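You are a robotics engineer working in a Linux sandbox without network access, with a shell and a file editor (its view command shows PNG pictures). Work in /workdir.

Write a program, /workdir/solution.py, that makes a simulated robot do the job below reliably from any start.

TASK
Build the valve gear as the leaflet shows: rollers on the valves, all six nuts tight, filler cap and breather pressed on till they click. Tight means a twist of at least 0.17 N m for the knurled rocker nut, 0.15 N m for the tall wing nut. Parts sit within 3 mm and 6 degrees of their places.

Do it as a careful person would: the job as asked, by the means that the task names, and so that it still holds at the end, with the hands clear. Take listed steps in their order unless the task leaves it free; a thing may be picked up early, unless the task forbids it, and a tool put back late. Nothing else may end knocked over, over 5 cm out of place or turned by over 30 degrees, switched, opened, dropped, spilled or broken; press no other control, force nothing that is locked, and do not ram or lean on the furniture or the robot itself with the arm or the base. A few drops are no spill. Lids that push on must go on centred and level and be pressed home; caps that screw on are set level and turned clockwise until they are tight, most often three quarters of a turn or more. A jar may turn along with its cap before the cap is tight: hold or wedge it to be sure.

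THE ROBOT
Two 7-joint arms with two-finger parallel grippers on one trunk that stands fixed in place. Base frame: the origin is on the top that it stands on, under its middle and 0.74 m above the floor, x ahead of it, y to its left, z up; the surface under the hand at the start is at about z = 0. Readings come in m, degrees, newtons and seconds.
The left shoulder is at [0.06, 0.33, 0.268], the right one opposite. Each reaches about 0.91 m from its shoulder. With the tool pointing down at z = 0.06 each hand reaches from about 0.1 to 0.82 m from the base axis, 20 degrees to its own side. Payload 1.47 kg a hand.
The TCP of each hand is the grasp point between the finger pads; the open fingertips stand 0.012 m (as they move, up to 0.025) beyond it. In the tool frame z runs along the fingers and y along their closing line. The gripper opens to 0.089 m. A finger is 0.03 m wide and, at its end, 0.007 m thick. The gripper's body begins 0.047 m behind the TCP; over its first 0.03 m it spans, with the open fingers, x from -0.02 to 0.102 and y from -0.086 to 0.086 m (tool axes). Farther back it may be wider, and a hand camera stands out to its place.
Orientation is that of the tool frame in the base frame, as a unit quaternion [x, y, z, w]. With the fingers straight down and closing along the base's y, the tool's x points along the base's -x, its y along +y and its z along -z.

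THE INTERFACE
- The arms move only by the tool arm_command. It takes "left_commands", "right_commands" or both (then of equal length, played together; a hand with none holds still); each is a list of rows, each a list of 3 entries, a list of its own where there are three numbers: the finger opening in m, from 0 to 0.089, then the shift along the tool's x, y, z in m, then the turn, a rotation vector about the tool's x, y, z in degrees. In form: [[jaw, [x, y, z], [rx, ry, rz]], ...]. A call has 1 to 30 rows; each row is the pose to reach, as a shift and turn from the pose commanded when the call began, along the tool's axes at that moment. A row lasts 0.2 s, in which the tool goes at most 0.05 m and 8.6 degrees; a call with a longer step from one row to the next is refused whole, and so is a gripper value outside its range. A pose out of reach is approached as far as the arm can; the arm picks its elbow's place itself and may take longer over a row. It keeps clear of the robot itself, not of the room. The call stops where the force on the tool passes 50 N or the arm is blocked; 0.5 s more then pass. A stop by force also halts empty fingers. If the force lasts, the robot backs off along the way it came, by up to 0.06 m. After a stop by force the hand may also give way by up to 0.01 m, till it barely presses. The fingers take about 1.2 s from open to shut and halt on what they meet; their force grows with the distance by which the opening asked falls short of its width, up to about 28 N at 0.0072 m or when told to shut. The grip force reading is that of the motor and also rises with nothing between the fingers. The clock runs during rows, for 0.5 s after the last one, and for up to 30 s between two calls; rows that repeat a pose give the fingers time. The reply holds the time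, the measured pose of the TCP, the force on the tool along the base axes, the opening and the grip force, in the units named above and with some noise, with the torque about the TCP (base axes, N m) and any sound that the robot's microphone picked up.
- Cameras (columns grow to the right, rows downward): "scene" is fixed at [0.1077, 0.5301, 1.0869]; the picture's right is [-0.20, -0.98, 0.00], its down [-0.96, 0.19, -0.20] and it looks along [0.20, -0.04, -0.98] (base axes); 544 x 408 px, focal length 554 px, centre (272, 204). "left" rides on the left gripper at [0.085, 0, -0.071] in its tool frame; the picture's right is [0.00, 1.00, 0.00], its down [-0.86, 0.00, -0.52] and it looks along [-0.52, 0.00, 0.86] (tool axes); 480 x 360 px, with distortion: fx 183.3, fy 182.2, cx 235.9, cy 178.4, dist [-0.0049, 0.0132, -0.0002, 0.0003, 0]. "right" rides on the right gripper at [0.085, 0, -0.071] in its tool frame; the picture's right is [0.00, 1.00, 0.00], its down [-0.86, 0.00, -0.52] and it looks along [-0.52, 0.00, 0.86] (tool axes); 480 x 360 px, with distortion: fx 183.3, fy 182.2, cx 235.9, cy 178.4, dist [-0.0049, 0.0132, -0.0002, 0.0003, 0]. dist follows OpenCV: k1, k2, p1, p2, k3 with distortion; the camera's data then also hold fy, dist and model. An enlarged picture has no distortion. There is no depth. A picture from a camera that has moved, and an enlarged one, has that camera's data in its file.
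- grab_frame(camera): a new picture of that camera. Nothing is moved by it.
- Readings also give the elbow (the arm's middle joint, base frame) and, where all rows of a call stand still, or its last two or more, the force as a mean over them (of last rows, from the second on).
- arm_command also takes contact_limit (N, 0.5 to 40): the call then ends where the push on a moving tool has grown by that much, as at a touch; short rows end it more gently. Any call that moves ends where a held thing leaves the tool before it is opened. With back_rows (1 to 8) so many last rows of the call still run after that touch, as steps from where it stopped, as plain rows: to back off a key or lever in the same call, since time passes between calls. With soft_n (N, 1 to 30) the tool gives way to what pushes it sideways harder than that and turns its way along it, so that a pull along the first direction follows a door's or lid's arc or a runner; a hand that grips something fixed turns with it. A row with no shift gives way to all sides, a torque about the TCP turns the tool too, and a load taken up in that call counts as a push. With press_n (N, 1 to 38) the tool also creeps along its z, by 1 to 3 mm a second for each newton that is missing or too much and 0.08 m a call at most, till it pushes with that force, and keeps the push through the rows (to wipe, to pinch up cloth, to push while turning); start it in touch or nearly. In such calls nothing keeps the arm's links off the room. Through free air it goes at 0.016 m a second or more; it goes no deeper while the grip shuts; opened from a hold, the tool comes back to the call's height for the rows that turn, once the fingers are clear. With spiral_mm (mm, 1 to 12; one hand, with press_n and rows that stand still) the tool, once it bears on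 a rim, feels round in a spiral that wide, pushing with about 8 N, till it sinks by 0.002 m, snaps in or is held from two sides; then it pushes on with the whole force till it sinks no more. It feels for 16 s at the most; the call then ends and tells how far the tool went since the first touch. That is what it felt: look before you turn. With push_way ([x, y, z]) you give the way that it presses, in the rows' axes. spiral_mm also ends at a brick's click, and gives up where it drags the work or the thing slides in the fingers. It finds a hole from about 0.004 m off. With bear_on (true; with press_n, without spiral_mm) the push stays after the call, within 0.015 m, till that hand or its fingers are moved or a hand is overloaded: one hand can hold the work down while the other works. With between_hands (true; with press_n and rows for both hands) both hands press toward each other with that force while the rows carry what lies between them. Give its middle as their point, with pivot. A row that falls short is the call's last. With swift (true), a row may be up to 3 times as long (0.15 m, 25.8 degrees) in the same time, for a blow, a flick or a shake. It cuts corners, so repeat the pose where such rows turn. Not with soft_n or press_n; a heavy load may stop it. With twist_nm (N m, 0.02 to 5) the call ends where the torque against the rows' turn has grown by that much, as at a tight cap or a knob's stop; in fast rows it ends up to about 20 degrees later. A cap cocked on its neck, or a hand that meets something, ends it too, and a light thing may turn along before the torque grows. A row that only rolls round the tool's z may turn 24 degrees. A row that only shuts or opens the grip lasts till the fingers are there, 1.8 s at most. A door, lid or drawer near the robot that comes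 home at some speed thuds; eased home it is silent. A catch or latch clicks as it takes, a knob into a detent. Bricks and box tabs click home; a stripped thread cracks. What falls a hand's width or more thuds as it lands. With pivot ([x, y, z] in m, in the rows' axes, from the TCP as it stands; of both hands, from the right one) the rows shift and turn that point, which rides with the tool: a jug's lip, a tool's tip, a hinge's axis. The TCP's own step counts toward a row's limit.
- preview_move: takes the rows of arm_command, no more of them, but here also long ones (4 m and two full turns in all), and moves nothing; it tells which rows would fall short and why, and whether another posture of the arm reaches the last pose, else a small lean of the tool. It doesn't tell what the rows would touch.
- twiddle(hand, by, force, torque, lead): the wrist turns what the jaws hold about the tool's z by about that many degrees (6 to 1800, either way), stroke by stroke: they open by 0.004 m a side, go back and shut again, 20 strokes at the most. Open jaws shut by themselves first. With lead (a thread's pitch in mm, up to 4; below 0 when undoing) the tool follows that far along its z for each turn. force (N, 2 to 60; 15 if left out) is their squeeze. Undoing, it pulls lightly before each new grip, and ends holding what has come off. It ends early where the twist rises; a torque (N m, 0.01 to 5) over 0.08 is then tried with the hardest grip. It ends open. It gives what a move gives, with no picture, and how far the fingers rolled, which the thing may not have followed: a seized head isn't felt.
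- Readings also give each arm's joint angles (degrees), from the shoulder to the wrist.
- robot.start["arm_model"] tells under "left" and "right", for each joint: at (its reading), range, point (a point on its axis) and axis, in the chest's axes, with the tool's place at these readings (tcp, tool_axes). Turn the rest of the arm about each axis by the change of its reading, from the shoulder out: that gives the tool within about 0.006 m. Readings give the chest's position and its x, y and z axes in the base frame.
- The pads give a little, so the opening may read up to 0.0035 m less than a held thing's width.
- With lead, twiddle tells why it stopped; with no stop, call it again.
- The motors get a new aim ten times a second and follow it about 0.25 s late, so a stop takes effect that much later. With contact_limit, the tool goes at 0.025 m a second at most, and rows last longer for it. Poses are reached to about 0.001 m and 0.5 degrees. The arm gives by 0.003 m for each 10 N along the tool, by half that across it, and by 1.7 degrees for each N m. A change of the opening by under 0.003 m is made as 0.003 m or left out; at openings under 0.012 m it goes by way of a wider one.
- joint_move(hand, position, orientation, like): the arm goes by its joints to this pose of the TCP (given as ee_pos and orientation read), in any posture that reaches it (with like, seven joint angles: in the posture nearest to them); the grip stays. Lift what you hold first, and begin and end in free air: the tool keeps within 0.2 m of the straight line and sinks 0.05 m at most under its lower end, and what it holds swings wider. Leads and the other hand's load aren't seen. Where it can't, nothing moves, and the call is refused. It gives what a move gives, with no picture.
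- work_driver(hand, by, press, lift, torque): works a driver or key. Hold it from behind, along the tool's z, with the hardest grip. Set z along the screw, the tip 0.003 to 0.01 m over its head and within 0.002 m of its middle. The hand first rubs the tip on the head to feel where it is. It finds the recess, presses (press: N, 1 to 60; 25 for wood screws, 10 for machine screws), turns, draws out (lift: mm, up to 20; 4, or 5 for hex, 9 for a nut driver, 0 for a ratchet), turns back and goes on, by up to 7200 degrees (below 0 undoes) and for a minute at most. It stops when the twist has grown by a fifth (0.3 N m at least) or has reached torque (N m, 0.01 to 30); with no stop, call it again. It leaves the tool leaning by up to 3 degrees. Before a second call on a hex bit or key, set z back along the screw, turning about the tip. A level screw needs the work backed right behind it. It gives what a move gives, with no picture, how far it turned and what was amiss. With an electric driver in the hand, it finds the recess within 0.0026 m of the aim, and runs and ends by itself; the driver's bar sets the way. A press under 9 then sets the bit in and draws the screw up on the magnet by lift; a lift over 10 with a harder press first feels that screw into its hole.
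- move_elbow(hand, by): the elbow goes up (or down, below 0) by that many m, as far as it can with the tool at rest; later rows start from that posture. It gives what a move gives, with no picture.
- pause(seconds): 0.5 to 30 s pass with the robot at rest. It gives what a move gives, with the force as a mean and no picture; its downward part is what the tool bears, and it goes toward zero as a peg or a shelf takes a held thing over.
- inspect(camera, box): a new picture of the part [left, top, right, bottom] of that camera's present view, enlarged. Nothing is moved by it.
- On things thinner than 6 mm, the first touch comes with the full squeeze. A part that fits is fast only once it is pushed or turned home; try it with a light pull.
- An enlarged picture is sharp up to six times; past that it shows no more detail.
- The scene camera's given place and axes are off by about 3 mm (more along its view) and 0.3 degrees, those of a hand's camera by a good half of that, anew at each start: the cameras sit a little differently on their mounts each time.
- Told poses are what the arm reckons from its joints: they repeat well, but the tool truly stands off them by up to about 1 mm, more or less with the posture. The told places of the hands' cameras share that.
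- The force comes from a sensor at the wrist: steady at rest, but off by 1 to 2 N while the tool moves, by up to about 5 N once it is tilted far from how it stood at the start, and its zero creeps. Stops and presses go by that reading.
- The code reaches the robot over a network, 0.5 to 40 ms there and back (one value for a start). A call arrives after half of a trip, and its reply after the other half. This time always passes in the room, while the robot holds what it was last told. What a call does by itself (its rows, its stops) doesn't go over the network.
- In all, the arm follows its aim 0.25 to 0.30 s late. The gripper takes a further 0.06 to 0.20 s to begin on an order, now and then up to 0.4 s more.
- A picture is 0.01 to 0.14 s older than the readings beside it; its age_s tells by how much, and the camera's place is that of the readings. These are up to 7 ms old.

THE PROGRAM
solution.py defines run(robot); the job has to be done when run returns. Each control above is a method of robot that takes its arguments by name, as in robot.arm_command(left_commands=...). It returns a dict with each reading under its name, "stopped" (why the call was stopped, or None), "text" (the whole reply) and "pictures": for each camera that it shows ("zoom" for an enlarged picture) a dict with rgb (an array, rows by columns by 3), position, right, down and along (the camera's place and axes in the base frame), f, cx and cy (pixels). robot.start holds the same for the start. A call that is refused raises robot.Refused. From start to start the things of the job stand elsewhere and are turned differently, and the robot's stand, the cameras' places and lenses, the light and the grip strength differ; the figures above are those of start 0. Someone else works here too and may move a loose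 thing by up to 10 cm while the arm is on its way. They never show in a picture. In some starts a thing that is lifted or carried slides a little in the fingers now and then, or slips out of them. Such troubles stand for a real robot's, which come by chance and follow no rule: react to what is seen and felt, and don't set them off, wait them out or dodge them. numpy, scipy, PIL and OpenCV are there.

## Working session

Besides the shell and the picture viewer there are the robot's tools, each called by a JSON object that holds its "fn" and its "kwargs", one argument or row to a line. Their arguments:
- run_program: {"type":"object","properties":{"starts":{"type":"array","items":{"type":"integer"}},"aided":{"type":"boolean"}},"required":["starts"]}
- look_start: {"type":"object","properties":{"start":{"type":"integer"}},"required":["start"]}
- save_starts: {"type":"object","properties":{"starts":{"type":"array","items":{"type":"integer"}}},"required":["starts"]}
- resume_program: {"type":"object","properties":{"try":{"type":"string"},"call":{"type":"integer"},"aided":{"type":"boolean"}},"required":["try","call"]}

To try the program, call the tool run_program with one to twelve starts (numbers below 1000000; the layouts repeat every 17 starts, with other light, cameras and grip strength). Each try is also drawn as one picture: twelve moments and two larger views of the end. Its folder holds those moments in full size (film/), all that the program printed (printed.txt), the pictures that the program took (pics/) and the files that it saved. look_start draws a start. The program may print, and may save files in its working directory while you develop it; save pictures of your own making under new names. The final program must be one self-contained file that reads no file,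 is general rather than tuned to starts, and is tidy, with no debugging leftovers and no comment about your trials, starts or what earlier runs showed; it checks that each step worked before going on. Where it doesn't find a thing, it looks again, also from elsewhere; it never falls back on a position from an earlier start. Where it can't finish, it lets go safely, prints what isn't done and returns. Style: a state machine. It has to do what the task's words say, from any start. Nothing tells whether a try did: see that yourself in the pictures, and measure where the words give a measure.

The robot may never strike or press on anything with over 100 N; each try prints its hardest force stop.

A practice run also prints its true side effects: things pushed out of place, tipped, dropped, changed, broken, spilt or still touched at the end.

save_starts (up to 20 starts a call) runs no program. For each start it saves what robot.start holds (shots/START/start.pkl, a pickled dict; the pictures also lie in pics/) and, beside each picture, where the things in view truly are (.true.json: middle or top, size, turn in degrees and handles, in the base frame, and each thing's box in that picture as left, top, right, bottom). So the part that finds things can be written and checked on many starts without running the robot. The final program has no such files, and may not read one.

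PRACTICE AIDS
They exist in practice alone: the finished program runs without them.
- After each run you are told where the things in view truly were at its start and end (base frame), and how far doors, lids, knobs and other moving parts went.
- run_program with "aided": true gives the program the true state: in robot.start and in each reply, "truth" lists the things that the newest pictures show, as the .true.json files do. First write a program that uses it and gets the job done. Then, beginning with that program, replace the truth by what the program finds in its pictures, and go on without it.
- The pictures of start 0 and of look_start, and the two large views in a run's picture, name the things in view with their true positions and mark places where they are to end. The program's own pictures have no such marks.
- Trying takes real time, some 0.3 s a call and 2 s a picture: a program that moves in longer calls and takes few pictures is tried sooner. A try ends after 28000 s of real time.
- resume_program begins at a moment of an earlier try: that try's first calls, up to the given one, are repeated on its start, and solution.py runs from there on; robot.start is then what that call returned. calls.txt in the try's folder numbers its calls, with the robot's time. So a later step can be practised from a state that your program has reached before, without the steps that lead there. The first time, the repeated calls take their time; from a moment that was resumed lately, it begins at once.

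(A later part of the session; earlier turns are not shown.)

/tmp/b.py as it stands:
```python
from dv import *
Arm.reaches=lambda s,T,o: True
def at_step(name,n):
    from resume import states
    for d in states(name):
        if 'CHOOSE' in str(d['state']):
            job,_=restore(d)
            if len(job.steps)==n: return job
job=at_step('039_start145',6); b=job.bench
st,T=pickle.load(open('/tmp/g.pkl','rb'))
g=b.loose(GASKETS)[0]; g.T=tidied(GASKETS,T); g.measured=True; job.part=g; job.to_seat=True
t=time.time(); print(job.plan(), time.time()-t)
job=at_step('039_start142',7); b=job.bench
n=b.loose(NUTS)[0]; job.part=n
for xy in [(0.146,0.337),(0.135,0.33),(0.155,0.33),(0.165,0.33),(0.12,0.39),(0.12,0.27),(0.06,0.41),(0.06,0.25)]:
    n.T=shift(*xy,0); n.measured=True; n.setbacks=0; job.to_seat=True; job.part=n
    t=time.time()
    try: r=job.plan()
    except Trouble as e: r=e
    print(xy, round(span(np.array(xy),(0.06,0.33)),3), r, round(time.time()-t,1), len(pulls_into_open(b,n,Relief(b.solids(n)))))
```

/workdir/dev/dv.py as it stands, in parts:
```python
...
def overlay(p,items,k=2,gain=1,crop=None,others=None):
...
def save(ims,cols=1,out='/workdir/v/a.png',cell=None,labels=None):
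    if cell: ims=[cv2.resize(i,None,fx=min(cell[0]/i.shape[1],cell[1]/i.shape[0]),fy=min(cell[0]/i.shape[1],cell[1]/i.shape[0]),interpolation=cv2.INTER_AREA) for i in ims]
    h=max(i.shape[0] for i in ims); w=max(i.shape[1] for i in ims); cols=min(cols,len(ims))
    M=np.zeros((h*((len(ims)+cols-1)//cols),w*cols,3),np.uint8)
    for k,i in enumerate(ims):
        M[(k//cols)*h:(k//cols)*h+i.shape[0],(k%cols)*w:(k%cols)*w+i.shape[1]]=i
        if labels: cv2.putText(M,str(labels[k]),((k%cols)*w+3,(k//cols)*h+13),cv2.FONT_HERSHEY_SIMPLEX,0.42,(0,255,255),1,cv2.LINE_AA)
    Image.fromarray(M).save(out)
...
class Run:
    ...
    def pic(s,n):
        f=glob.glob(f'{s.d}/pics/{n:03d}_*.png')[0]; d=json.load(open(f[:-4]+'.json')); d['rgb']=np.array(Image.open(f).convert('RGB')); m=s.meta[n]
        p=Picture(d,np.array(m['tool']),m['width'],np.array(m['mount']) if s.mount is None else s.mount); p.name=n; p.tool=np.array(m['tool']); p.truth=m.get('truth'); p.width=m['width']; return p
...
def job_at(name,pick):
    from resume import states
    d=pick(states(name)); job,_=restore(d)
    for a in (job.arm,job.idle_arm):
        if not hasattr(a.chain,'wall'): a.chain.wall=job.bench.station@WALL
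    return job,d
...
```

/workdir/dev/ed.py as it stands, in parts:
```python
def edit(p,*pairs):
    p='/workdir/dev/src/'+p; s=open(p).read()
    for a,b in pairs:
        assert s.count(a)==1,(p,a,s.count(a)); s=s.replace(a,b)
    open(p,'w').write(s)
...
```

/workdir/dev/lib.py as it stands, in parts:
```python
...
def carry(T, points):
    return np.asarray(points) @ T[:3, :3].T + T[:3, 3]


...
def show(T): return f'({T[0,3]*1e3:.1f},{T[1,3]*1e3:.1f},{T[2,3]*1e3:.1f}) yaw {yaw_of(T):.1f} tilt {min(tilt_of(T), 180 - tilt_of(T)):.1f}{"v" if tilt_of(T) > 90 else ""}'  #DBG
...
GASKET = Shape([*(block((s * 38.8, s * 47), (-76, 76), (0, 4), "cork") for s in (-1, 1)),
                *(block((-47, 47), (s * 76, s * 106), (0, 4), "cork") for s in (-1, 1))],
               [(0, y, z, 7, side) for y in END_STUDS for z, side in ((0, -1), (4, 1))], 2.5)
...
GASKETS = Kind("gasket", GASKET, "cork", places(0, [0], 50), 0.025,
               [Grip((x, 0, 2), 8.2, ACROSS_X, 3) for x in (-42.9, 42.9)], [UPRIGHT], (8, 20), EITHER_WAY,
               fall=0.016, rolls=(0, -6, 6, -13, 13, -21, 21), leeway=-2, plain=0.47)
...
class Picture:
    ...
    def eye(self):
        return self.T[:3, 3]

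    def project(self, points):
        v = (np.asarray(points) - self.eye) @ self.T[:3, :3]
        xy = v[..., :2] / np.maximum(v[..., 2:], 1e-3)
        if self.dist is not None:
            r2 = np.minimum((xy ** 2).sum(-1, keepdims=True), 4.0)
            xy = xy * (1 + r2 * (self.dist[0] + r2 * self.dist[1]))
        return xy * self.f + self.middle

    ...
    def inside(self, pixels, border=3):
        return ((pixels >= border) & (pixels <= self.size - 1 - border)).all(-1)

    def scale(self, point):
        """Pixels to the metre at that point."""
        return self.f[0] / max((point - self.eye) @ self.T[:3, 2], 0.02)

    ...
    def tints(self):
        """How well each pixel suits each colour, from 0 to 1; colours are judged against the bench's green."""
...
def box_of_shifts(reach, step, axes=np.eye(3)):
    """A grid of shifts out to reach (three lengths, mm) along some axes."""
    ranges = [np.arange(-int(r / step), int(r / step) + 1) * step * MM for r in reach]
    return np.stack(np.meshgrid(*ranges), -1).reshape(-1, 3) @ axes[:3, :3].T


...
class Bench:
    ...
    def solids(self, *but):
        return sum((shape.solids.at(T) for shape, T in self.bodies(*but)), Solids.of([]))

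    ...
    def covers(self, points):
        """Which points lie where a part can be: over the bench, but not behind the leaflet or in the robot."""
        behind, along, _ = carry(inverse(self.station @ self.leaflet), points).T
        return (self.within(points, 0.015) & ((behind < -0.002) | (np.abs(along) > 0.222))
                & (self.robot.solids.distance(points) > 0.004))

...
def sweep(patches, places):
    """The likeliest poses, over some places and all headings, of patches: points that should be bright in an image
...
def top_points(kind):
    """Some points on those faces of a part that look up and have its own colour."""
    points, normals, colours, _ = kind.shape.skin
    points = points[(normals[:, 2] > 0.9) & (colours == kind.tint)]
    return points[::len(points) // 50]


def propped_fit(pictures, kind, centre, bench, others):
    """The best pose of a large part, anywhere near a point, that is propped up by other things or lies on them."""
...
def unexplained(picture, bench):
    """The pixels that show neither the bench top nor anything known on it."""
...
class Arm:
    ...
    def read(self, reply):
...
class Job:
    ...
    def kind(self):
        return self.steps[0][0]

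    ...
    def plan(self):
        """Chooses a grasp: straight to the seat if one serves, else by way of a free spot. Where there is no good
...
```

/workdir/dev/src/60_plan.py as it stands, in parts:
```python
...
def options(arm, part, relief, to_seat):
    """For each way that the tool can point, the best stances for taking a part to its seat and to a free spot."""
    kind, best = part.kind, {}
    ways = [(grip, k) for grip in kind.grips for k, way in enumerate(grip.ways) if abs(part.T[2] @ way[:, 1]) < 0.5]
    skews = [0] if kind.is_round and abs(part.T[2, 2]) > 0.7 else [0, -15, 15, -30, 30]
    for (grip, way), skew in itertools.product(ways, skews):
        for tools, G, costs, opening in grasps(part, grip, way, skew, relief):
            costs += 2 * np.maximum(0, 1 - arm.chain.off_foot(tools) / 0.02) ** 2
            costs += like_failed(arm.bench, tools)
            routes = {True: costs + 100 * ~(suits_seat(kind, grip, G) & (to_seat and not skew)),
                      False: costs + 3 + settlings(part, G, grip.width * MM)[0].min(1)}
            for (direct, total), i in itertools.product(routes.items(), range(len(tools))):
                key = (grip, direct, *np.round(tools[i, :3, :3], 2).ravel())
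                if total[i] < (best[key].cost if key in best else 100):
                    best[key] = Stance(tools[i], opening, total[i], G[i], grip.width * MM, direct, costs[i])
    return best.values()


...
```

{"fn": "run_program", "kwargs": {
  "starts": [140,141,142,143,145,146],
  "aided": true
}}

```text
start 140: the program ran to its end; ended at 473 s after 266 calls; force stops 0; side effects: none; picture: runs/046_start140/film.png
truly, at the start (base frame, m): pushrod middle [0.276, 0.281, 0.039], turned -90.0 degrees; rocker arm middle [0.113, 0.696, 0.01], turned 74.0 degrees; pushrod middle [0.276, 0.241, 0.039], turned -90.0 degrees; rocker arm middle [0.191, 0.761, 0.01], turned 86.0 degrees; pushrod middle [0.276, 0.201, 0.039], turned -90.0 degrees; rocker arm middle [0.411, 0.418, 0.011], turned -110.0 degrees; pushrod middle [0.276, 0.161, 0.039], turned -90.0 degrees; rocker arm middle [0.068, 0.502, 0.01], turned 109.0 degrees; pushrod guide middle [0.359, 0.441, 0.005], turned -116.0 degrees; pushrod guide middle [0.437, 0.421, 0.005], turned -117.0 degrees; cork gasket middle [0.392, 0.575, 0.01], turned 79.0 degrees; clear rocker cover middle [0.412, 0.253, 0.043], turned -90.0 degrees; knurled rocker nut middle [0.329, 0.725, 0.011], turned 90.0 degrees; knurled rocker nut middle [0.125, 0.401, 0.008], turned -98.0 degrees; knurled rocker nut middle [0.302, 0.442, 0.008], turned 173.0 degrees; knurled rocker nut middle [0.048, 0.591, 0.008], turned 157.0 degrees
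truly, at the end (base frame, m): pushrod middle [0.276, 0.281, 0.039], turned -90.0 degrees; rocker arm middle [0.113, 0.696, 0.01], turned 74.0 degrees; pushrod middle [0.276, 0.241, 0.039], turned -90.0 degrees; rocker arm middle [0.191, 0.761, 0.01], turned 86.0 degrees; pushrod middle [0.276, 0.201, 0.039], turned -90.0 degrees; rocker arm middle [0.412, 0.417, 0.012], turned -111.0 degrees; pushrod middle [0.276, 0.161, 0.039], turned -90.0 degrees; rocker arm middle [0.068, 0.502, 0.01], turned 109.0 degrees; pushrod guide middle [0.359, 0.44, 0.005], turned -116.0 degrees; pushrod guide middle [0.437, 0.421, 0.005], turned -117.0 degrees; cork gasket middle [0.24, 0.443, 0.052], turned -90.0 degrees; clear rocker cover middle [0.412, 0.253, 0.043], turned -90.0 degrees; knurled rocker nut middle [0.329, 0.725, 0.011], turned 90.0 degrees; knurled rocker nut middle [0.125, 0.401, 0.008], turned -98.0 degrees; knurled rocker nut middle [0.302, 0.442, 0.008], turned 173.0 degrees; knurled rocker nut middle [0.048, 0.591, 0.008], turned 157.0 degrees
Setback in PICK: the fingers did not close on the gasket
Setback in FIT: dropped on purpose
Setback in FIT: dropped on purpose

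start 141: the program ran to its end; ended at 322 s after 235 calls; force stops 0; side effects: none; picture: runs/046_start141/film.png
truly, at the start (base frame, m): pushrod middle [0.326, 0.03, 0.039], turned -90.0 degrees; rocker arm middle [0.224, 0.223, 0.013], turned -19.0 degrees; pushrod middle [0.326, -0.01, 0.039], turned -90.0 degrees; rocker arm middle [0.328, 0.435, 0.018], turned -90.0 degrees; pushrod middle [0.326, -0.05, 0.039], turned -90.0 degrees; rocker arm middle [0.116, 0.237, 0.01], turned -57.0 degrees; pushrod middle [0.326, -0.09, 0.039], turned -90.0 degrees; rocker arm middle [0.089, 0.123, 0.01], turned -34.0 degrees; pushrod guide middle [0.461, 0.208, 0.005], turned -2.0 degrees; pushrod guide middle [0.375, 0.238, 0.005], turned 175.0 degrees; cork gasket middle [0.45, 0.377, 0.014], turned -90.0 degrees; clear rocker cover middle [0.439, 0.035, 0.043], turned -91.0 degrees; knurled rocker nut middle [0.276, 0.384, 0.012], turned 23.0 degrees; knurled rocker nut middle [0.366, 0.186, 0.008], turned 67.0 degrees; knurled rocker nut middle [0.181, 0.378, 0.008], turned 175.0 degrees; tall wing nut middle [0.254, 0.025, 0.062], turned -90.0 degrees
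truly, at the end (base frame, m): pushrod middle [0.326, 0.03, 0.039], turned -90.0 degrees; rocker arm middle [0.224, 0.223, 0.013], turned -19.0 degrees; pushrod middle [0.326, -0.01, 0.039], turned -90.0 degrees; rocker arm middle [0.328, 0.435, 0.018], turned -90.0 degrees; pushrod middle [0.326, -0.05, 0.039], turned -90.0 degrees; rocker arm middle [0.116, 0.237, 0.01], turned -57.0 degrees; pushrod middle [0.326, -0.09, 0.039], turned -90.0 degrees; rocker arm middle [0.089, 0.123, 0.01], turned -34.0 degrees; pushrod guide middle [0.461, 0.208, 0.005], turned -2.0 degrees; pushrod guide middle [0.375, 0.238, 0.005], turned 175.0 degrees; cork gasket middle [0.139, -0.088, 0.002], turned -90.0 degrees; clear rocker cover middle [0.439, 0.035, 0.043], turned -91.0 degrees; knurled rocker nut middle [0.276, 0.384, 0.012], turned 23.0 degrees; knurled rocker nut middle [0.366, 0.186, 0.008], turned 67.0 degrees; knurled rocker nut middle [0.148, 0.486, 0.008], turned -113.0 degrees; knurled rocker nut middle [0.181, 0.378, 0.008], turned 175.0 degrees
Setback in FIT: dropped on purpose
Setback in PICK: the arm fell short by 0.098 m: None
Setback in PICK: the arm fell short by 0.099 m: None
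Setback in PICK: the arm fell short by 0.097 m: None
Not done: gasket (1)

start 142: the program ran to its end; ended at 474 s after 282 calls; force stops 0; side effects: none; picture: runs/046_start142/film.png
truly, at the start (base frame, m): pushrod middle [0.326, 0.231, 0.039], turned -90.0 degrees; rocker arm middle [0.35, 0.696, 0.013], turned -179.0 degrees; pushrod middle [0.326, 0.191, 0.039], turned -90.0 degrees; rocker arm middle [0.155, 0.692, 0.01], turned -39.0 degrees; pushrod middle [0.326, 0.151, 0.039], turned -90.0 degrees; rocker arm middle [0.134, 0.527, 0.01], turned -136.0 degrees; pushrod middle [0.326, 0.111, 0.039], turned -90.0 degrees; rocker arm middle [0.265, 0.531, 0.012], turned 79.0 degrees; pushrod guide middle [0.187, 0.305, 0.005], turned 141.0 degrees; pushrod guide middle [0.49, 0.419, 0.005], turned 56.0 degrees; cork gasket middle [0.45, 0.578, 0.014], turned -90.0 degrees; clear rocker cover middle [0.426, 0.177, 0.043], turned -76.0 degrees; knurled rocker nut middle [0.333, 0.523, 0.008], turned -83.0 degrees; knurled rocker nut middle [0.141, 0.629, 0.008], turned -49.0 degrees; knurled rocker nut middle [0.267, 0.586, 0.012], turned -87.0 degrees; knurled rocker nut middle [0.365, 0.478, 0.008], turned 90.0 degrees
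truly, at the end (base frame, m): pushrod middle [0.326, 0.231, 0.039], turned -90.0 degrees; rocker arm middle [0.35, 0.696, 0.013], turned -179.0 degrees; pushrod middle [0.326, 0.191, 0.039], turned -90.0 degrees; rocker arm middle [0.155, 0.692, 0.01], turned -39.0 degrees; pushrod middle [0.326, 0.151, 0.039], turned -90.0 degrees; rocker arm middle [0.134, 0.527, 0.01], turned -136.0 degrees; pushrod middle [0.326, 0.111, 0.039], turned -90.0 degrees; rocker arm middle [0.265, 0.531, 0.012], turned 79.0 degrees; pushrod guide middle [0.187, 0.305, 0.005], turned 141.0 degrees; pushrod guide middle [0.491, 0.419, 0.005], turned 56.0 degrees; cork gasket middle [0.29, 0.392, 0.052], turned 90.0 degrees; clear rocker cover middle [0.426, 0.177, 0.043], turned -76.0 degrees; knurled rocker nut middle [0.333, 0.523, 0.008], turned -83.0 degrees; knurled rocker nut middle [0.141, 0.629, 0.008], turned -49.0 degrees; knurled rocker nut middle [0.267, 0.586, 0.012], turned -87.0 degrees; knurled rocker nut middle [0.365, 0.478, 0.008], turned 90.0 degrees
Setback in PICK: the arm fell short by 0.001 m: stopped in row 2 (left hand): the held thing left the tool; the commanded pose is now the measured one
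Setback in FIT: dropped on purpose
Setback in FIT: dropped on purpose

start 143: the program ran to its end; ended at 683 s after 360 calls; force stops 0; side effects: none; picture: runs/046_start143/film.png
truly, at the start (base frame, m): pushrod middle [0.326, 0.23, 0.039], turned -90.0 degrees; rocker arm middle [0.364, 0.573, 0.014], turned 149.0 degrees; pushrod middle [0.326, 0.19, 0.039], turned -90.0 degrees; rocker arm middle [0.275, 0.596, 0.016], turned -89.0 degrees; pushrod middle [0.326, 0.15, 0.039], turned -90.0 degrees; rocker arm middle [0.454, 0.352, 0.01], turned -107.0 degrees; pushrod middle [0.326, 0.11, 0.039], turned -90.0 degrees; rocker arm middle [0.461, 0.424, 0.01], turned -41.0 degrees; pushrod guide middle [0.384, 0.422, 0.005], turned -10.0 degrees; pushrod guide middle [0.143, 0.459, 0.005], turned 151.0 degrees; cork gasket middle [0.45, 0.577, 0.014], turned -90.0 degrees; clear rocker cover middle [0.409, 0.203, 0.043], turned -95.0 degrees; knurled rocker nut middle [0.153, 0.643, 0.008], turned -180.0 degrees; knurled rocker nut middle [0.242, 0.663, 0.012], turned 14.0 degrees; knurled rocker nut middle [0.178, 0.525, 0.008], turned 34.0 degrees; knurled rocker nut middle [0.161, 0.366, 0.008], turned -149.0 degrees
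truly, at the end (base frame, m): pushrod middle [0.326, 0.23, 0.039], turned -90.0 degrees; rocker arm middle [0.364, 0.573, 0.014], turned 149.0 degrees; pushrod middle [0.326, 0.19, 0.039], turned -90.0 degrees; rocker arm middle [0.275, 0.596, 0.016], turned -89.0 degrees; pushrod middle [0.326, 0.15, 0.039], turned -90.0 degrees; rocker arm middle [0.454, 0.352, 0.01], turned -107.0 degrees; pushrod middle [0.326, 0.11, 0.039], turned -90.0 degrees; rocker arm middle [0.461, 0.424, 0.01], turned -41.0 degrees; pushrod guide middle [0.384, 0.422, 0.005], turned -10.0 degrees; pushrod guide middle [0.143, 0.459, 0.005], turned 151.0 degrees; cork gasket middle [0.4, 0.425, 0.047], turned -31.0 degrees; clear rocker cover middle [0.409, 0.203, 0.043], turned -95.0 degrees; knurled rocker nut middle [0.153, 0.643, 0.008], turned -180.0 degrees; knurled rocker nut middle [0.242, 0.663, 0.012], turned 14.0 degrees; knurled rocker nut middle [0.178, 0.525, 0.008], turned 34.0 degrees; knurled rocker nut middle [0.161, 0.366, 0.008], turned -149.0 degrees
Setback in FIT: dropped on purpose
Setback in IDENTIFY: no gasket is in sight
Setback in IDENTIFY: no gasket is in sight
Setback in IDENTIFY: no gasket is in sight
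Not done: gasket (1)

start 145: the program ran to its end; ended at 352 s after 202 calls; force stops 0; side effects: none; picture: runs/046_start145/film.png
truly, at the start (base frame, m): pushrod middle [0.276, 0.38, 0.039], turned -90.0 degrees; rocker arm middle [0.054, 0.762, 0.01], turned -14.0 degrees; pushrod middle [0.276, 0.34, 0.039], turned -90.0 degrees; rocker arm middle [0.23, 0.805, 0.015], turned 101.0 degrees; pushrod middle [0.276, 0.3, 0.039], turned -90.0 degrees; pushrod middle [0.276, 0.26, 0.039], turned -90.0 degrees; rocker arm middle [0.161, 0.558, 0.01], turned -79.0 degrees; pushrod guide middle [0.325, 0.618, 0.005], turned 107.0 degrees; pushrod guide middle [0.402, 0.518, 0.005], turned 26.0 degrees; cork gasket middle [0.4, 0.727, 0.014], turned -90.0 degrees; clear rocker cover middle [0.383, 0.328, 0.043], turned -81.0 degrees; knurled rocker nut middle [0.041, 0.59, 0.008], turned -139.0 degrees; knurled rocker nut middle [0.093, 0.567, 0.008], turned 57.0 degrees; knurled rocker nut middle [0.269, 0.668, 0.01], turned 170.0 degrees; knurled rocker nut middle [0.149, 0.865, 0.008], turned 79.0 degrees; tall wing nut middle [0.204, 0.375, 0.062], turned -90.0 degrees
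truly, at the end (base frame, m): pushrod middle [0.276, 0.38, 0.039], turned -90.0 degrees; rocker arm middle [0.054, 0.762, 0.01], turned -14.0 degrees; pushrod middle [0.276, 0.34, 0.039], turned -90.0 degrees; rocker arm middle [0.23, 0.805, 0.015], turned 101.0 degrees; pushrod middle [0.276, 0.3, 0.039], turned -90.0 degrees; rocker arm middle [0.327, 0.492, 0.01], turned -32.0 degrees; pushrod middle [0.276, 0.26, 0.039], turned -90.0 degrees; rocker arm middle [0.161, 0.558, 0.01], turned -79.0 degrees; pushrod guide middle [0.325, 0.618, 0.005], turned 107.0 degrees; pushrod guide middle [0.402, 0.518, 0.005], turned 26.0 degrees; cork gasket middle [0.24, 0.542, 0.052], turned -90.0 degrees; clear rocker cover middle [0.383, 0.328, 0.043], turned -81.0 degrees; knurled rocker nut middle [0.041, 0.59, 0.008], turned -139.0 degrees; knurled rocker nut middle [0.093, 0.567, 0.008], turned 57.0 degrees; knurled rocker nut middle [0.269, 0.668, 0.01], turned 170.0 degrees; knurled rocker nut middle [0.149, 0.865, 0.008], turned 79.0 degrees
Setback in FIT: dropped on purpose
Setback in FIT: dropped on purpose

start 146: the program ran to its end; ended at 715 s after 378 calls; force stops 0; side effects: none; picture: runs/046_start146/film.png
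truly, at the start (base frame, m): pushrod middle [0.326, 0.331, 0.039], turned -90.0 degrees; rocker arm middle [0.369, 0.833, 0.01], turned 96.0 degrees; pushrod middle [0.326, 0.291, 0.039], turned -90.0 degrees; rocker arm middle [0.116, 0.781, 0.01], turned 77.0 degrees; pushrod middle [0.326, 0.251, 0.039], turned -90.0 degrees; rocker arm middle [0.284, 0.742, 0.016], turned -74.0 degrees; pushrod middle [0.326, 0.211, 0.039], turned -90.0 degrees; rocker arm middle [0.202, 0.581, 0.01], turned -23.0 degrees; pushrod guide middle [0.118, 0.574, 0.005], turned 54.0 degrees; pushrod guide middle [0.137, 0.465, 0.005], turned -77.0 degrees; cork gasket middle [0.45, 0.678, 0.014], turned -90.0 degrees; clear rocker cover middle [0.427, 0.385, 0.043], turned -81.0 degrees; knurled rocker nut middle [0.217, 0.682, 0.008], turned -91.0 degrees; knurled rocker nut middle [0.253, 0.826, 0.008], turned 104.0 degrees; knurled rocker nut middle [0.085, 0.668, 0.008], turned 124.0 degrees; knurled rocker nut middle [0.288, 0.629, 0.008], turned 83.0 degrees
truly, at the end (base frame, m): rocker arm middle [0.369, 0.833, 0.01], turned 96.0 degrees; rocker arm middle [0.116, 0.781, 0.01], turned 77.0 degrees; pushrod middle [0.326, 0.251, 0.039], turned -90.0 degrees; rocker arm middle [0.284, 0.742, 0.016], turned -74.0 degrees; pushrod middle [0.326, 0.211, 0.039], turned -90.0 degrees; rocker arm middle [0.202, 0.581, 0.01], turned -23.0 degrees; pushrod guide middle [0.118, 0.574, 0.005], turned 54.0 degrees; pushrod guide middle [0.137, 0.465, 0.005], turned -77.0 degrees; cork gasket middle [0.335, 0.521, 0.06], turned -90.0 degrees; clear rocker cover middle [0.428, 0.385, 0.043], turned -81.0 degrees; knurled rocker nut middle [0.217, 0.682, 0.008], turned -91.0 degrees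; knurled rocker nut middle [0.253, 0.826, 0.008], turned 104.0 degrees; knurled rocker nut middle [0.085, 0.668, 0.008], turned 124.0 degrees; knurled rocker nut middle [0.288, 0.629, 0.008], turned 83.0 degrees; tall wing nut middle [0.254, 0.326, 0.062], turned -90.0 degrees; tall wing nut middle [0.254, 0.216, 0.062], turned -90.0 degrees
Setback in FIT: dropped on purpose
Setback in PLAN: no grasp reaches the gasket
Setback in IDENTIFY: no gasket is in sight
Setback in IDENTIFY: no gasket is in sight
Setback in IDENTIFY: no gasket is in sight
Not done: gasket (1)
```

```bash
cd /workdir; for s in 141 143 146; do echo == $s; sed -n '/DROP/,$p' runs/046_start$s/log.txt | grep -v "^known\|recognised.*\(nut\|rocker\|guide\|breather\|cap\) <\|swing\|true \[" | cut -c1-210 | head -34; done
```

```text
== 141
DROP gasket (344.1,239.1,195.4) yaw -39.3 tilt 2.0
TROUBLE FIT dropped on purpose
122 cpu30 RECOVER 1 gasket
  holding 0.0  (310.2,266.8,219.0) yaw -129.3 tilt 2.7v
124 cpu30 IDENTIFY 1 
124 cpu30 SEARCH 1 
   recognised [93] 248 gasket <(367.7,291.7,2.4) yaw 2.7 tilt 6.1 m585 e0.52 t0.84> asket:585
125 cpu45 IDENTIFY 1 
125 cpu45 CHOOSE 1 
125 cpu45 MEASURE 1 gasket
  examined gasket [101, 103] <(367.8,286.2,32.6) yaw 3.2 tilt 24.9 m2690 e0.62 t0.97> from (367.7,291.7,2.4) yaw 2.7 tilt 6.1
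  third view 106 <(367.9,286.0,32.6) yaw 3.2 tilt 25.2 m3959 e0.61 t0.97>
  examined knurled nut [108, 110] <(366.2,186.2,-0.2) yaw -13.0 tilt 0.2 m131 e0.61 t0.92> from (369.2,181.7,4.1) yaw 112.4 tilt 6.0
  examined knurled nut [113, 115] <(327.5,353.0,25.6) yaw 1.3 tilt 28.4v m60 e0.36 t0.71> from (320.4,348.7,16.7) yaw 89.8 tilt 77.4v
  examined pushrod guide [118, 120] <(461.5,208.0,0.9) yaw 87.5 tilt 0.3 m503 e0.92 t0.92> from (460.7,206.4,-2.0) yaw 87.9 tilt 2.1
173 cpu58 PLAN 1 gasket
  plan move (418.2,261.8,35.9) yaw -86.8 tilt 25.2v G (42.9,-27.0,23.8) yaw -90.0 tilt 0.0v w 0.008199999999999999 open 0.02 3.4 7.4
173 cpu58 PICK 1 gasket
  pre-grasp 123 <(368.7,286.8,32.8) yaw 3.1 tilt 25.2 m1081 e0.73 t0.97> [0.8 0.8 0.1]
  gripped 0.008 [ 0.4 -0.7  0.8] [-0.   0.3  0.1]
  hold 131 <(368.4,286.7,87.9) yaw 2.9 tilt 25.5 m849 e0.64 t0.95> [-0.  -0.  -0.4] [-0.3 -0.   0.2] <(368.4,286.7,87.7) yaw 2.9 tilt 26.1 m869 e0.66 t0.95> [-0.1 -0.1 -0.2] [-0.9 -0.1  0.2]
186 cpu59 LAY_DOWN 1 gasket
  laid (149.6,-87.5,24.3) yaw 0.3 tilt 11.8 [ 0.2 -0.4  0.9]
  backed out (195.5,-125.1,74.9) yaw -90.2 tilt 11.6v [ 0.3 -0.3  0.1] 0.0201 None
205 cpu59 CHOOSE 1 gasket
205 cpu59 MEASURE 1 gasket
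  examined gasket [143, 145] <(148.9,-85.8,0.1) yaw 179.5 tilt 0.1 m3175 e0.79 t0.99> from (149.7,-87.9,0.0) yaw 0.0 tilt 0.0
209 cpu61 PLAN 1 gasket
  plan seat (106.0,-85.4,25.6) yaw 89.5 tilt 0.1v G (42.9,0.0,25.4) yaw -90.0 tilt 0.0v w 0.008199999999999999 open 0.02 2.7 5.8
209 cpu62 PICK 1 gasket
TROUBLE PICK the arm fell short by 0.098 m: None
224 cpu62 RECOVER 1 gasket
226 cpu62 CHOOSE 1 gasket
226 cpu62 MEASURE 1 gasket
== 143
DROP gasket (367.7,424.2,180.5) yaw 58.9 tilt 0.4
TROUBLE FIT dropped on purpose
146 cpu51 RECOVER 1 gasket
  holding 0.0  (390.8,460.8,204.2) yaw -31.0 tilt 0.8v
147 cpu51 IDENTIFY 1 
147 cpu51 SEARCH 1 
220 cpu89 IDENTIFY 1 
  examined pushrod guide [158, 160] <(442.1,488.2,2.2) yaw 83.9 tilt 79.3 m179 e0.87 t1.00> from (431.6,493.5,18.8) yaw -165.7 tilt 89.4
  third view 162 <(442.4,487.3,3.0) yaw 89.3 tilt 85.7 m227 e0.80 t0.69>
233 cpu91 IDENTIFY 1 
  examined rocker [164, 166] <(474.4,378.8,17.2) yaw 61.6 tilt 82.1 m138 e0.38 t0.71> from (478.3,387.0,11.4) yaw 60.6 tilt 83.6
238 cpu100 IDENTIFY 1 
  examined rocker [169, 171] <(386.2,367.4,21.1) yaw 142.5 tilt 88.0v m-104 e0.19 t0.34> from (381.3,356.8,15.4) yaw -28.6 tilt 70.7v
252 cpu109 IDENTIFY 1 
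  examined pushrod guide [174, 176] <(143.4,458.3,0.1) yaw 61.4 tilt 0.1 m483 e0.92 t0.97> from (144.3,457.2,-1.6) yaw 61.9 tilt 4.1
265 cpu110 IDENTIFY 1 
  examined pushrod guide [178, 180] <(383.4,421.8,-0.3) yaw 80.9 tilt 0.1 m437 e0.82 t0.89> from (382.9,420.9,-0.7) yaw 80.8 tilt 2.8
272 cpu112 IDENTIFY 1 
272 cpu112 SEARCH 1 
   recognised [221] 248 gasket <(338.0,47.6,0.5) yaw 126.8 tilt 1.9 m-218 e0.08 t0.00> asket:-218
335 cpu130 IDENTIFY 1 
  examined gasket [226, 228] <(377.2,437.6,45.8) yaw -127.5 tilt 28.5 m115 e0.26 t0.54> from (289.8,392.1,50.3) yaw 0.4 tilt 0.0
339 cpu139 IDENTIFY 1 
  examined knurled nut [232, 234] <(236.1,283.6,9.7) yaw 13.4 tilt 14.8v m19 e0.45 t0.22> from (233.8,278.9,20.2) yaw -123.3 tilt 16.3v
355 cpu146 IDENTIFY 1 
  examined rocker [236, 238] <(382.3,384.0,11.9) yaw -21.5 tilt 73.0 m-61 e0.26 t0.34> from (375.9,370.9,12.7) yaw -30.1 tilt 84.0v
366 cpu155 IDENTIFY 1 
  examined knurled nut [241, 243] <(414.0,486.6,9.8) yaw -12.4 tilt 87.1 m57 e0.24 t0.89> from (413.8,474.0,23.3) yaw -89.8 tilt 71.0v
378 cpu164 IDENTIFY 1 
TROUBLE IDENTIFY no gasket is in sight
378 cpu164 RECOVER 1 
390 cpu164 CHOOSE 1 
390 cpu164 SEARCH 1 
454 cpu187 IDENTIFY 1 
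== 146
DROP gasket (298.3,510.0,183.1) yaw 6.6 tilt 0.2
TROUBLE FIT dropped on purpose
102 cpu31 RECOVER 1 gasket
  holding 0.0  (255.9,504.8,207.2) yaw -83.4 tilt 0.1v
103 cpu31 IDENTIFY 1 
  examined gasket [81, 84] <(331.0,517.7,59.7) yaw -175.4 tilt 38.4 m2165 e0.52 t0.95> from (289.4,492.3,50.2) yaw -0.0 tilt 0.1
  third view 87 <(330.9,517.7,59.8) yaw -175.4 tilt 38.4 m3422 e0.54 t0.94>
118 cpu40 IDENTIFY 1 
118 cpu40 CHOOSE 1 
118 cpu40 MEASURE 1 gasket
  examined breather [89, 91] <(359.7,545.2,-0.0) yaw 4.5 tilt 0.2 m260 e0.78 t0.99> from (359.3,544.1,4.1) yaw 23.0 tilt 3.5
  examined cover [94, 96] <(426.1,385.0,0.1) yaw 9.3 tilt 0.0 m2512 e0.61 t0.84> from (423.3,384.5,2.4) yaw 9.5 tilt 3.1
130 cpu47 PLAN 1 gasket
130 cpu47 MEASURE 1 breather
  examined gasket [99, 101] <(331.0,517.8,58.5) yaw 4.3 tilt 38.2 m1976 e0.47 t0.94> from (330.9,517.7,59.8) yaw -175.4 tilt 38.4
  third view 104 <(331.0,518.0,59.8) yaw 4.6 tilt 38.6 m3271 e0.51 t0.95>
149 cpu56 PLAN 1 breather
149 cpu56 MEASURE 1 gasket
  examined breather [106, 110] <(359.8,545.6,-0.0) yaw 4.5 tilt 0.1 m264 e0.79 t0.99> from (359.7,545.2,0.0) yaw 4.5 tilt 0.2
157 cpu58 PLAN 1 gasket
157 cpu58 MEASURE 1 breather
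  examined gasket [115, 117] <(330.6,517.8,59.9) yaw -175.2 tilt 38.6 m2033 e0.48 t0.95> from (331.0,518.0,59.8) yaw 4.6 tilt 38.6
  third view 120 <(330.6,517.8,59.7) yaw -175.4 tilt 38.6 m3313 e0.52 t0.95>
176 cpu66 PLAN 1 breather
176 cpu66 MEASURE 1 gasket
  examined breather [122, 124] <(359.6,545.3,-0.0) yaw -5.1 tilt 0.1 m271 e0.78 t0.98> from (359.8,545.6,0.0) yaw 4.5 tilt 0.1
180 cpu68 PLAN 1 gasket
180 cpu68 MEASURE 1 breather
  examined gasket [126, 129] <(330.6,517.6,60.0) yaw 4.7 tilt 38.3 m2049 e0.50 t0.94> from (330.6,517.8,59.7) yaw -175.4 tilt 38.6
  third view 132 <(330.8,517.8,59.7) yaw 4.7 tilt 38.5 m3295 e0.52 t0.94>
197 cpu77 PLAN 1 breather
197 cpu77 MEASURE 1 gasket
  examined breather [134, 138] <(359.5,545.4,-0.7) yaw -6.3 tilt 0.2 m257 e0.77 t0.97> from (359.6,545.3,0.0) yaw -5.1 tilt 0.1
204 cpu79 PLAN 1 gasket
```

```bash
cd /workdir; cat > /tmp/e.py <<'E'
from ed import *
edit('60_plan.py',
('''    ways = [(grip, k) for grip in kind.grips for k, way in enumerate(grip.ways) if abs(part.T[2] @ way[:, 1]) < 0.5]
''','''    ways = [(grip, k) for grip in kind.grips for k, way in enumerate(grip.ways)
            if abs(part.T[2] @ way[:, 1]) < (0.5 if kind.is_small else 0.85)]
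'''))
E
cd dev; PYTHONPATH=. python3 /tmp/e.py; cd ..; cat > /tmp/c.py <<'E'
exec(open('/tmp/b.py').read().split("job=at_step('039_start145'")[0])
job,d=job_at('046_start146',lambda S:[s for s in S if s['state']=='PLAN' and s['t']>125][0])
print(job.part.kind.name, job.plan())
job,d=job_at('046_start143',lambda S:[s for s in S if s['state']=='SEARCH' and s['t']>140][0])
b=job.bench; r=Run('046_start143'); ims=[]
places0 = carry(b.station, box_of_shifts((360, 360, 0), 10))
for n,m in r.meta.items():
    if 147<m['t']<335:
        p=r.pic(n)
        if p.eye[2]<0.27 or p.f[0]>420: continue
        odd=unexplained(p,b); image=cv2.blur(odd*p.tints['cork'],(5,5))
        places=places0[b.covers(places0)&p.inside(p.project(places0))]
        if image.sum()>100 and len(places):
            sc,T=sweep([(top_points(GASKETS)+0.005*Z,image,p)],places)[0]
            area=image.sum()/p.scale(T[:3,3])**2*1e6
            t=time.time()
            f=propped_fit([p],GASKETS,T[:3,3],b,b.solids()) if sc>0.15 else None
            print(n,round(sc,2),show(T),round(area),f,round(time.time()-t,1))
            if f: ims.append(overlay(p,[(GASKET,f.T)],1))
save(ims[:6],3,cell=(420,315))
E
./py /tmp/c.py 2>&1 | cut -c1-200
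```

```text
  plan move (379.2,515.9,51.3) yaw -81.4 tilt 38.7v G (-42.9,3.8,23.4) yaw 90.0 tilt 11.2v w 0.008199999999999999 open 0.012 2.6 7.7
gasket State.PICK
107 0.32 (389.6,422.8,0.3) yaw 70.0 tilt 0.0 6407 <(398.4,424.7,45.9) yaw 62.7 tilt 19.8 m1515 e0.71 t0.99> 3.8
115 0.08 (-61.4,559.5,0.3) yaw -60.0 tilt 0.0 2203 None 0.0
119 0.39 (301.9,102.1,0.3) yaw -160.0 tilt 0.0 10717 <(293.2,103.8,86.0) yaw 26.9 tilt 66.1 m-114 e0.10 t0.16> 3.5
121 0.11 (-58.5,159.5,0.2) yaw -60.0 tilt 0.0 756 None 0.0
124 0.14 (507.5,713.7,0.4) yaw -90.0 tilt 0.0 1804 None 0.0
126 0.2 (279.1,492.0,0.3) yaw 90.0 tilt 0.0 2392 <(352.9,524.5,66.7) yaw 161.1 tilt 60.6 m63 e0.26 t0.62> 3.8
146 0.4 (388.8,532.8,0.3) yaw -150.0 tilt 0.0 5485 <(407.4,532.6,7.6) yaw -139.5 tilt 9.9 m513 e0.59 t0.84> 3.7
185 0.15 (408.7,542.9,0.4) yaw 170.0 tilt 0.0 2739 <(407.4,481.9,60.9) yaw -90.1 tilt 61.5 m131 e0.40 t0.82> 3.7
189 0.12 (430.5,293.1,0.3) yaw 170.0 tilt 0.0 2462 None 0.0
201 0.38 (399.5,432.9,0.3) yaw -120.0 tilt 0.0 5778 <(398.2,424.3,45.1) yaw 61.9 tilt 19.6 m1498 e0.73 t0.99> 3.5
224 0.39 (409.5,432.9,0.3) yaw 50.0 tilt 0.0 4918 <(398.9,425.2,44.2) yaw -117.7 tilt 20.4 m1186 e0.64 t0.97> 3.4
```

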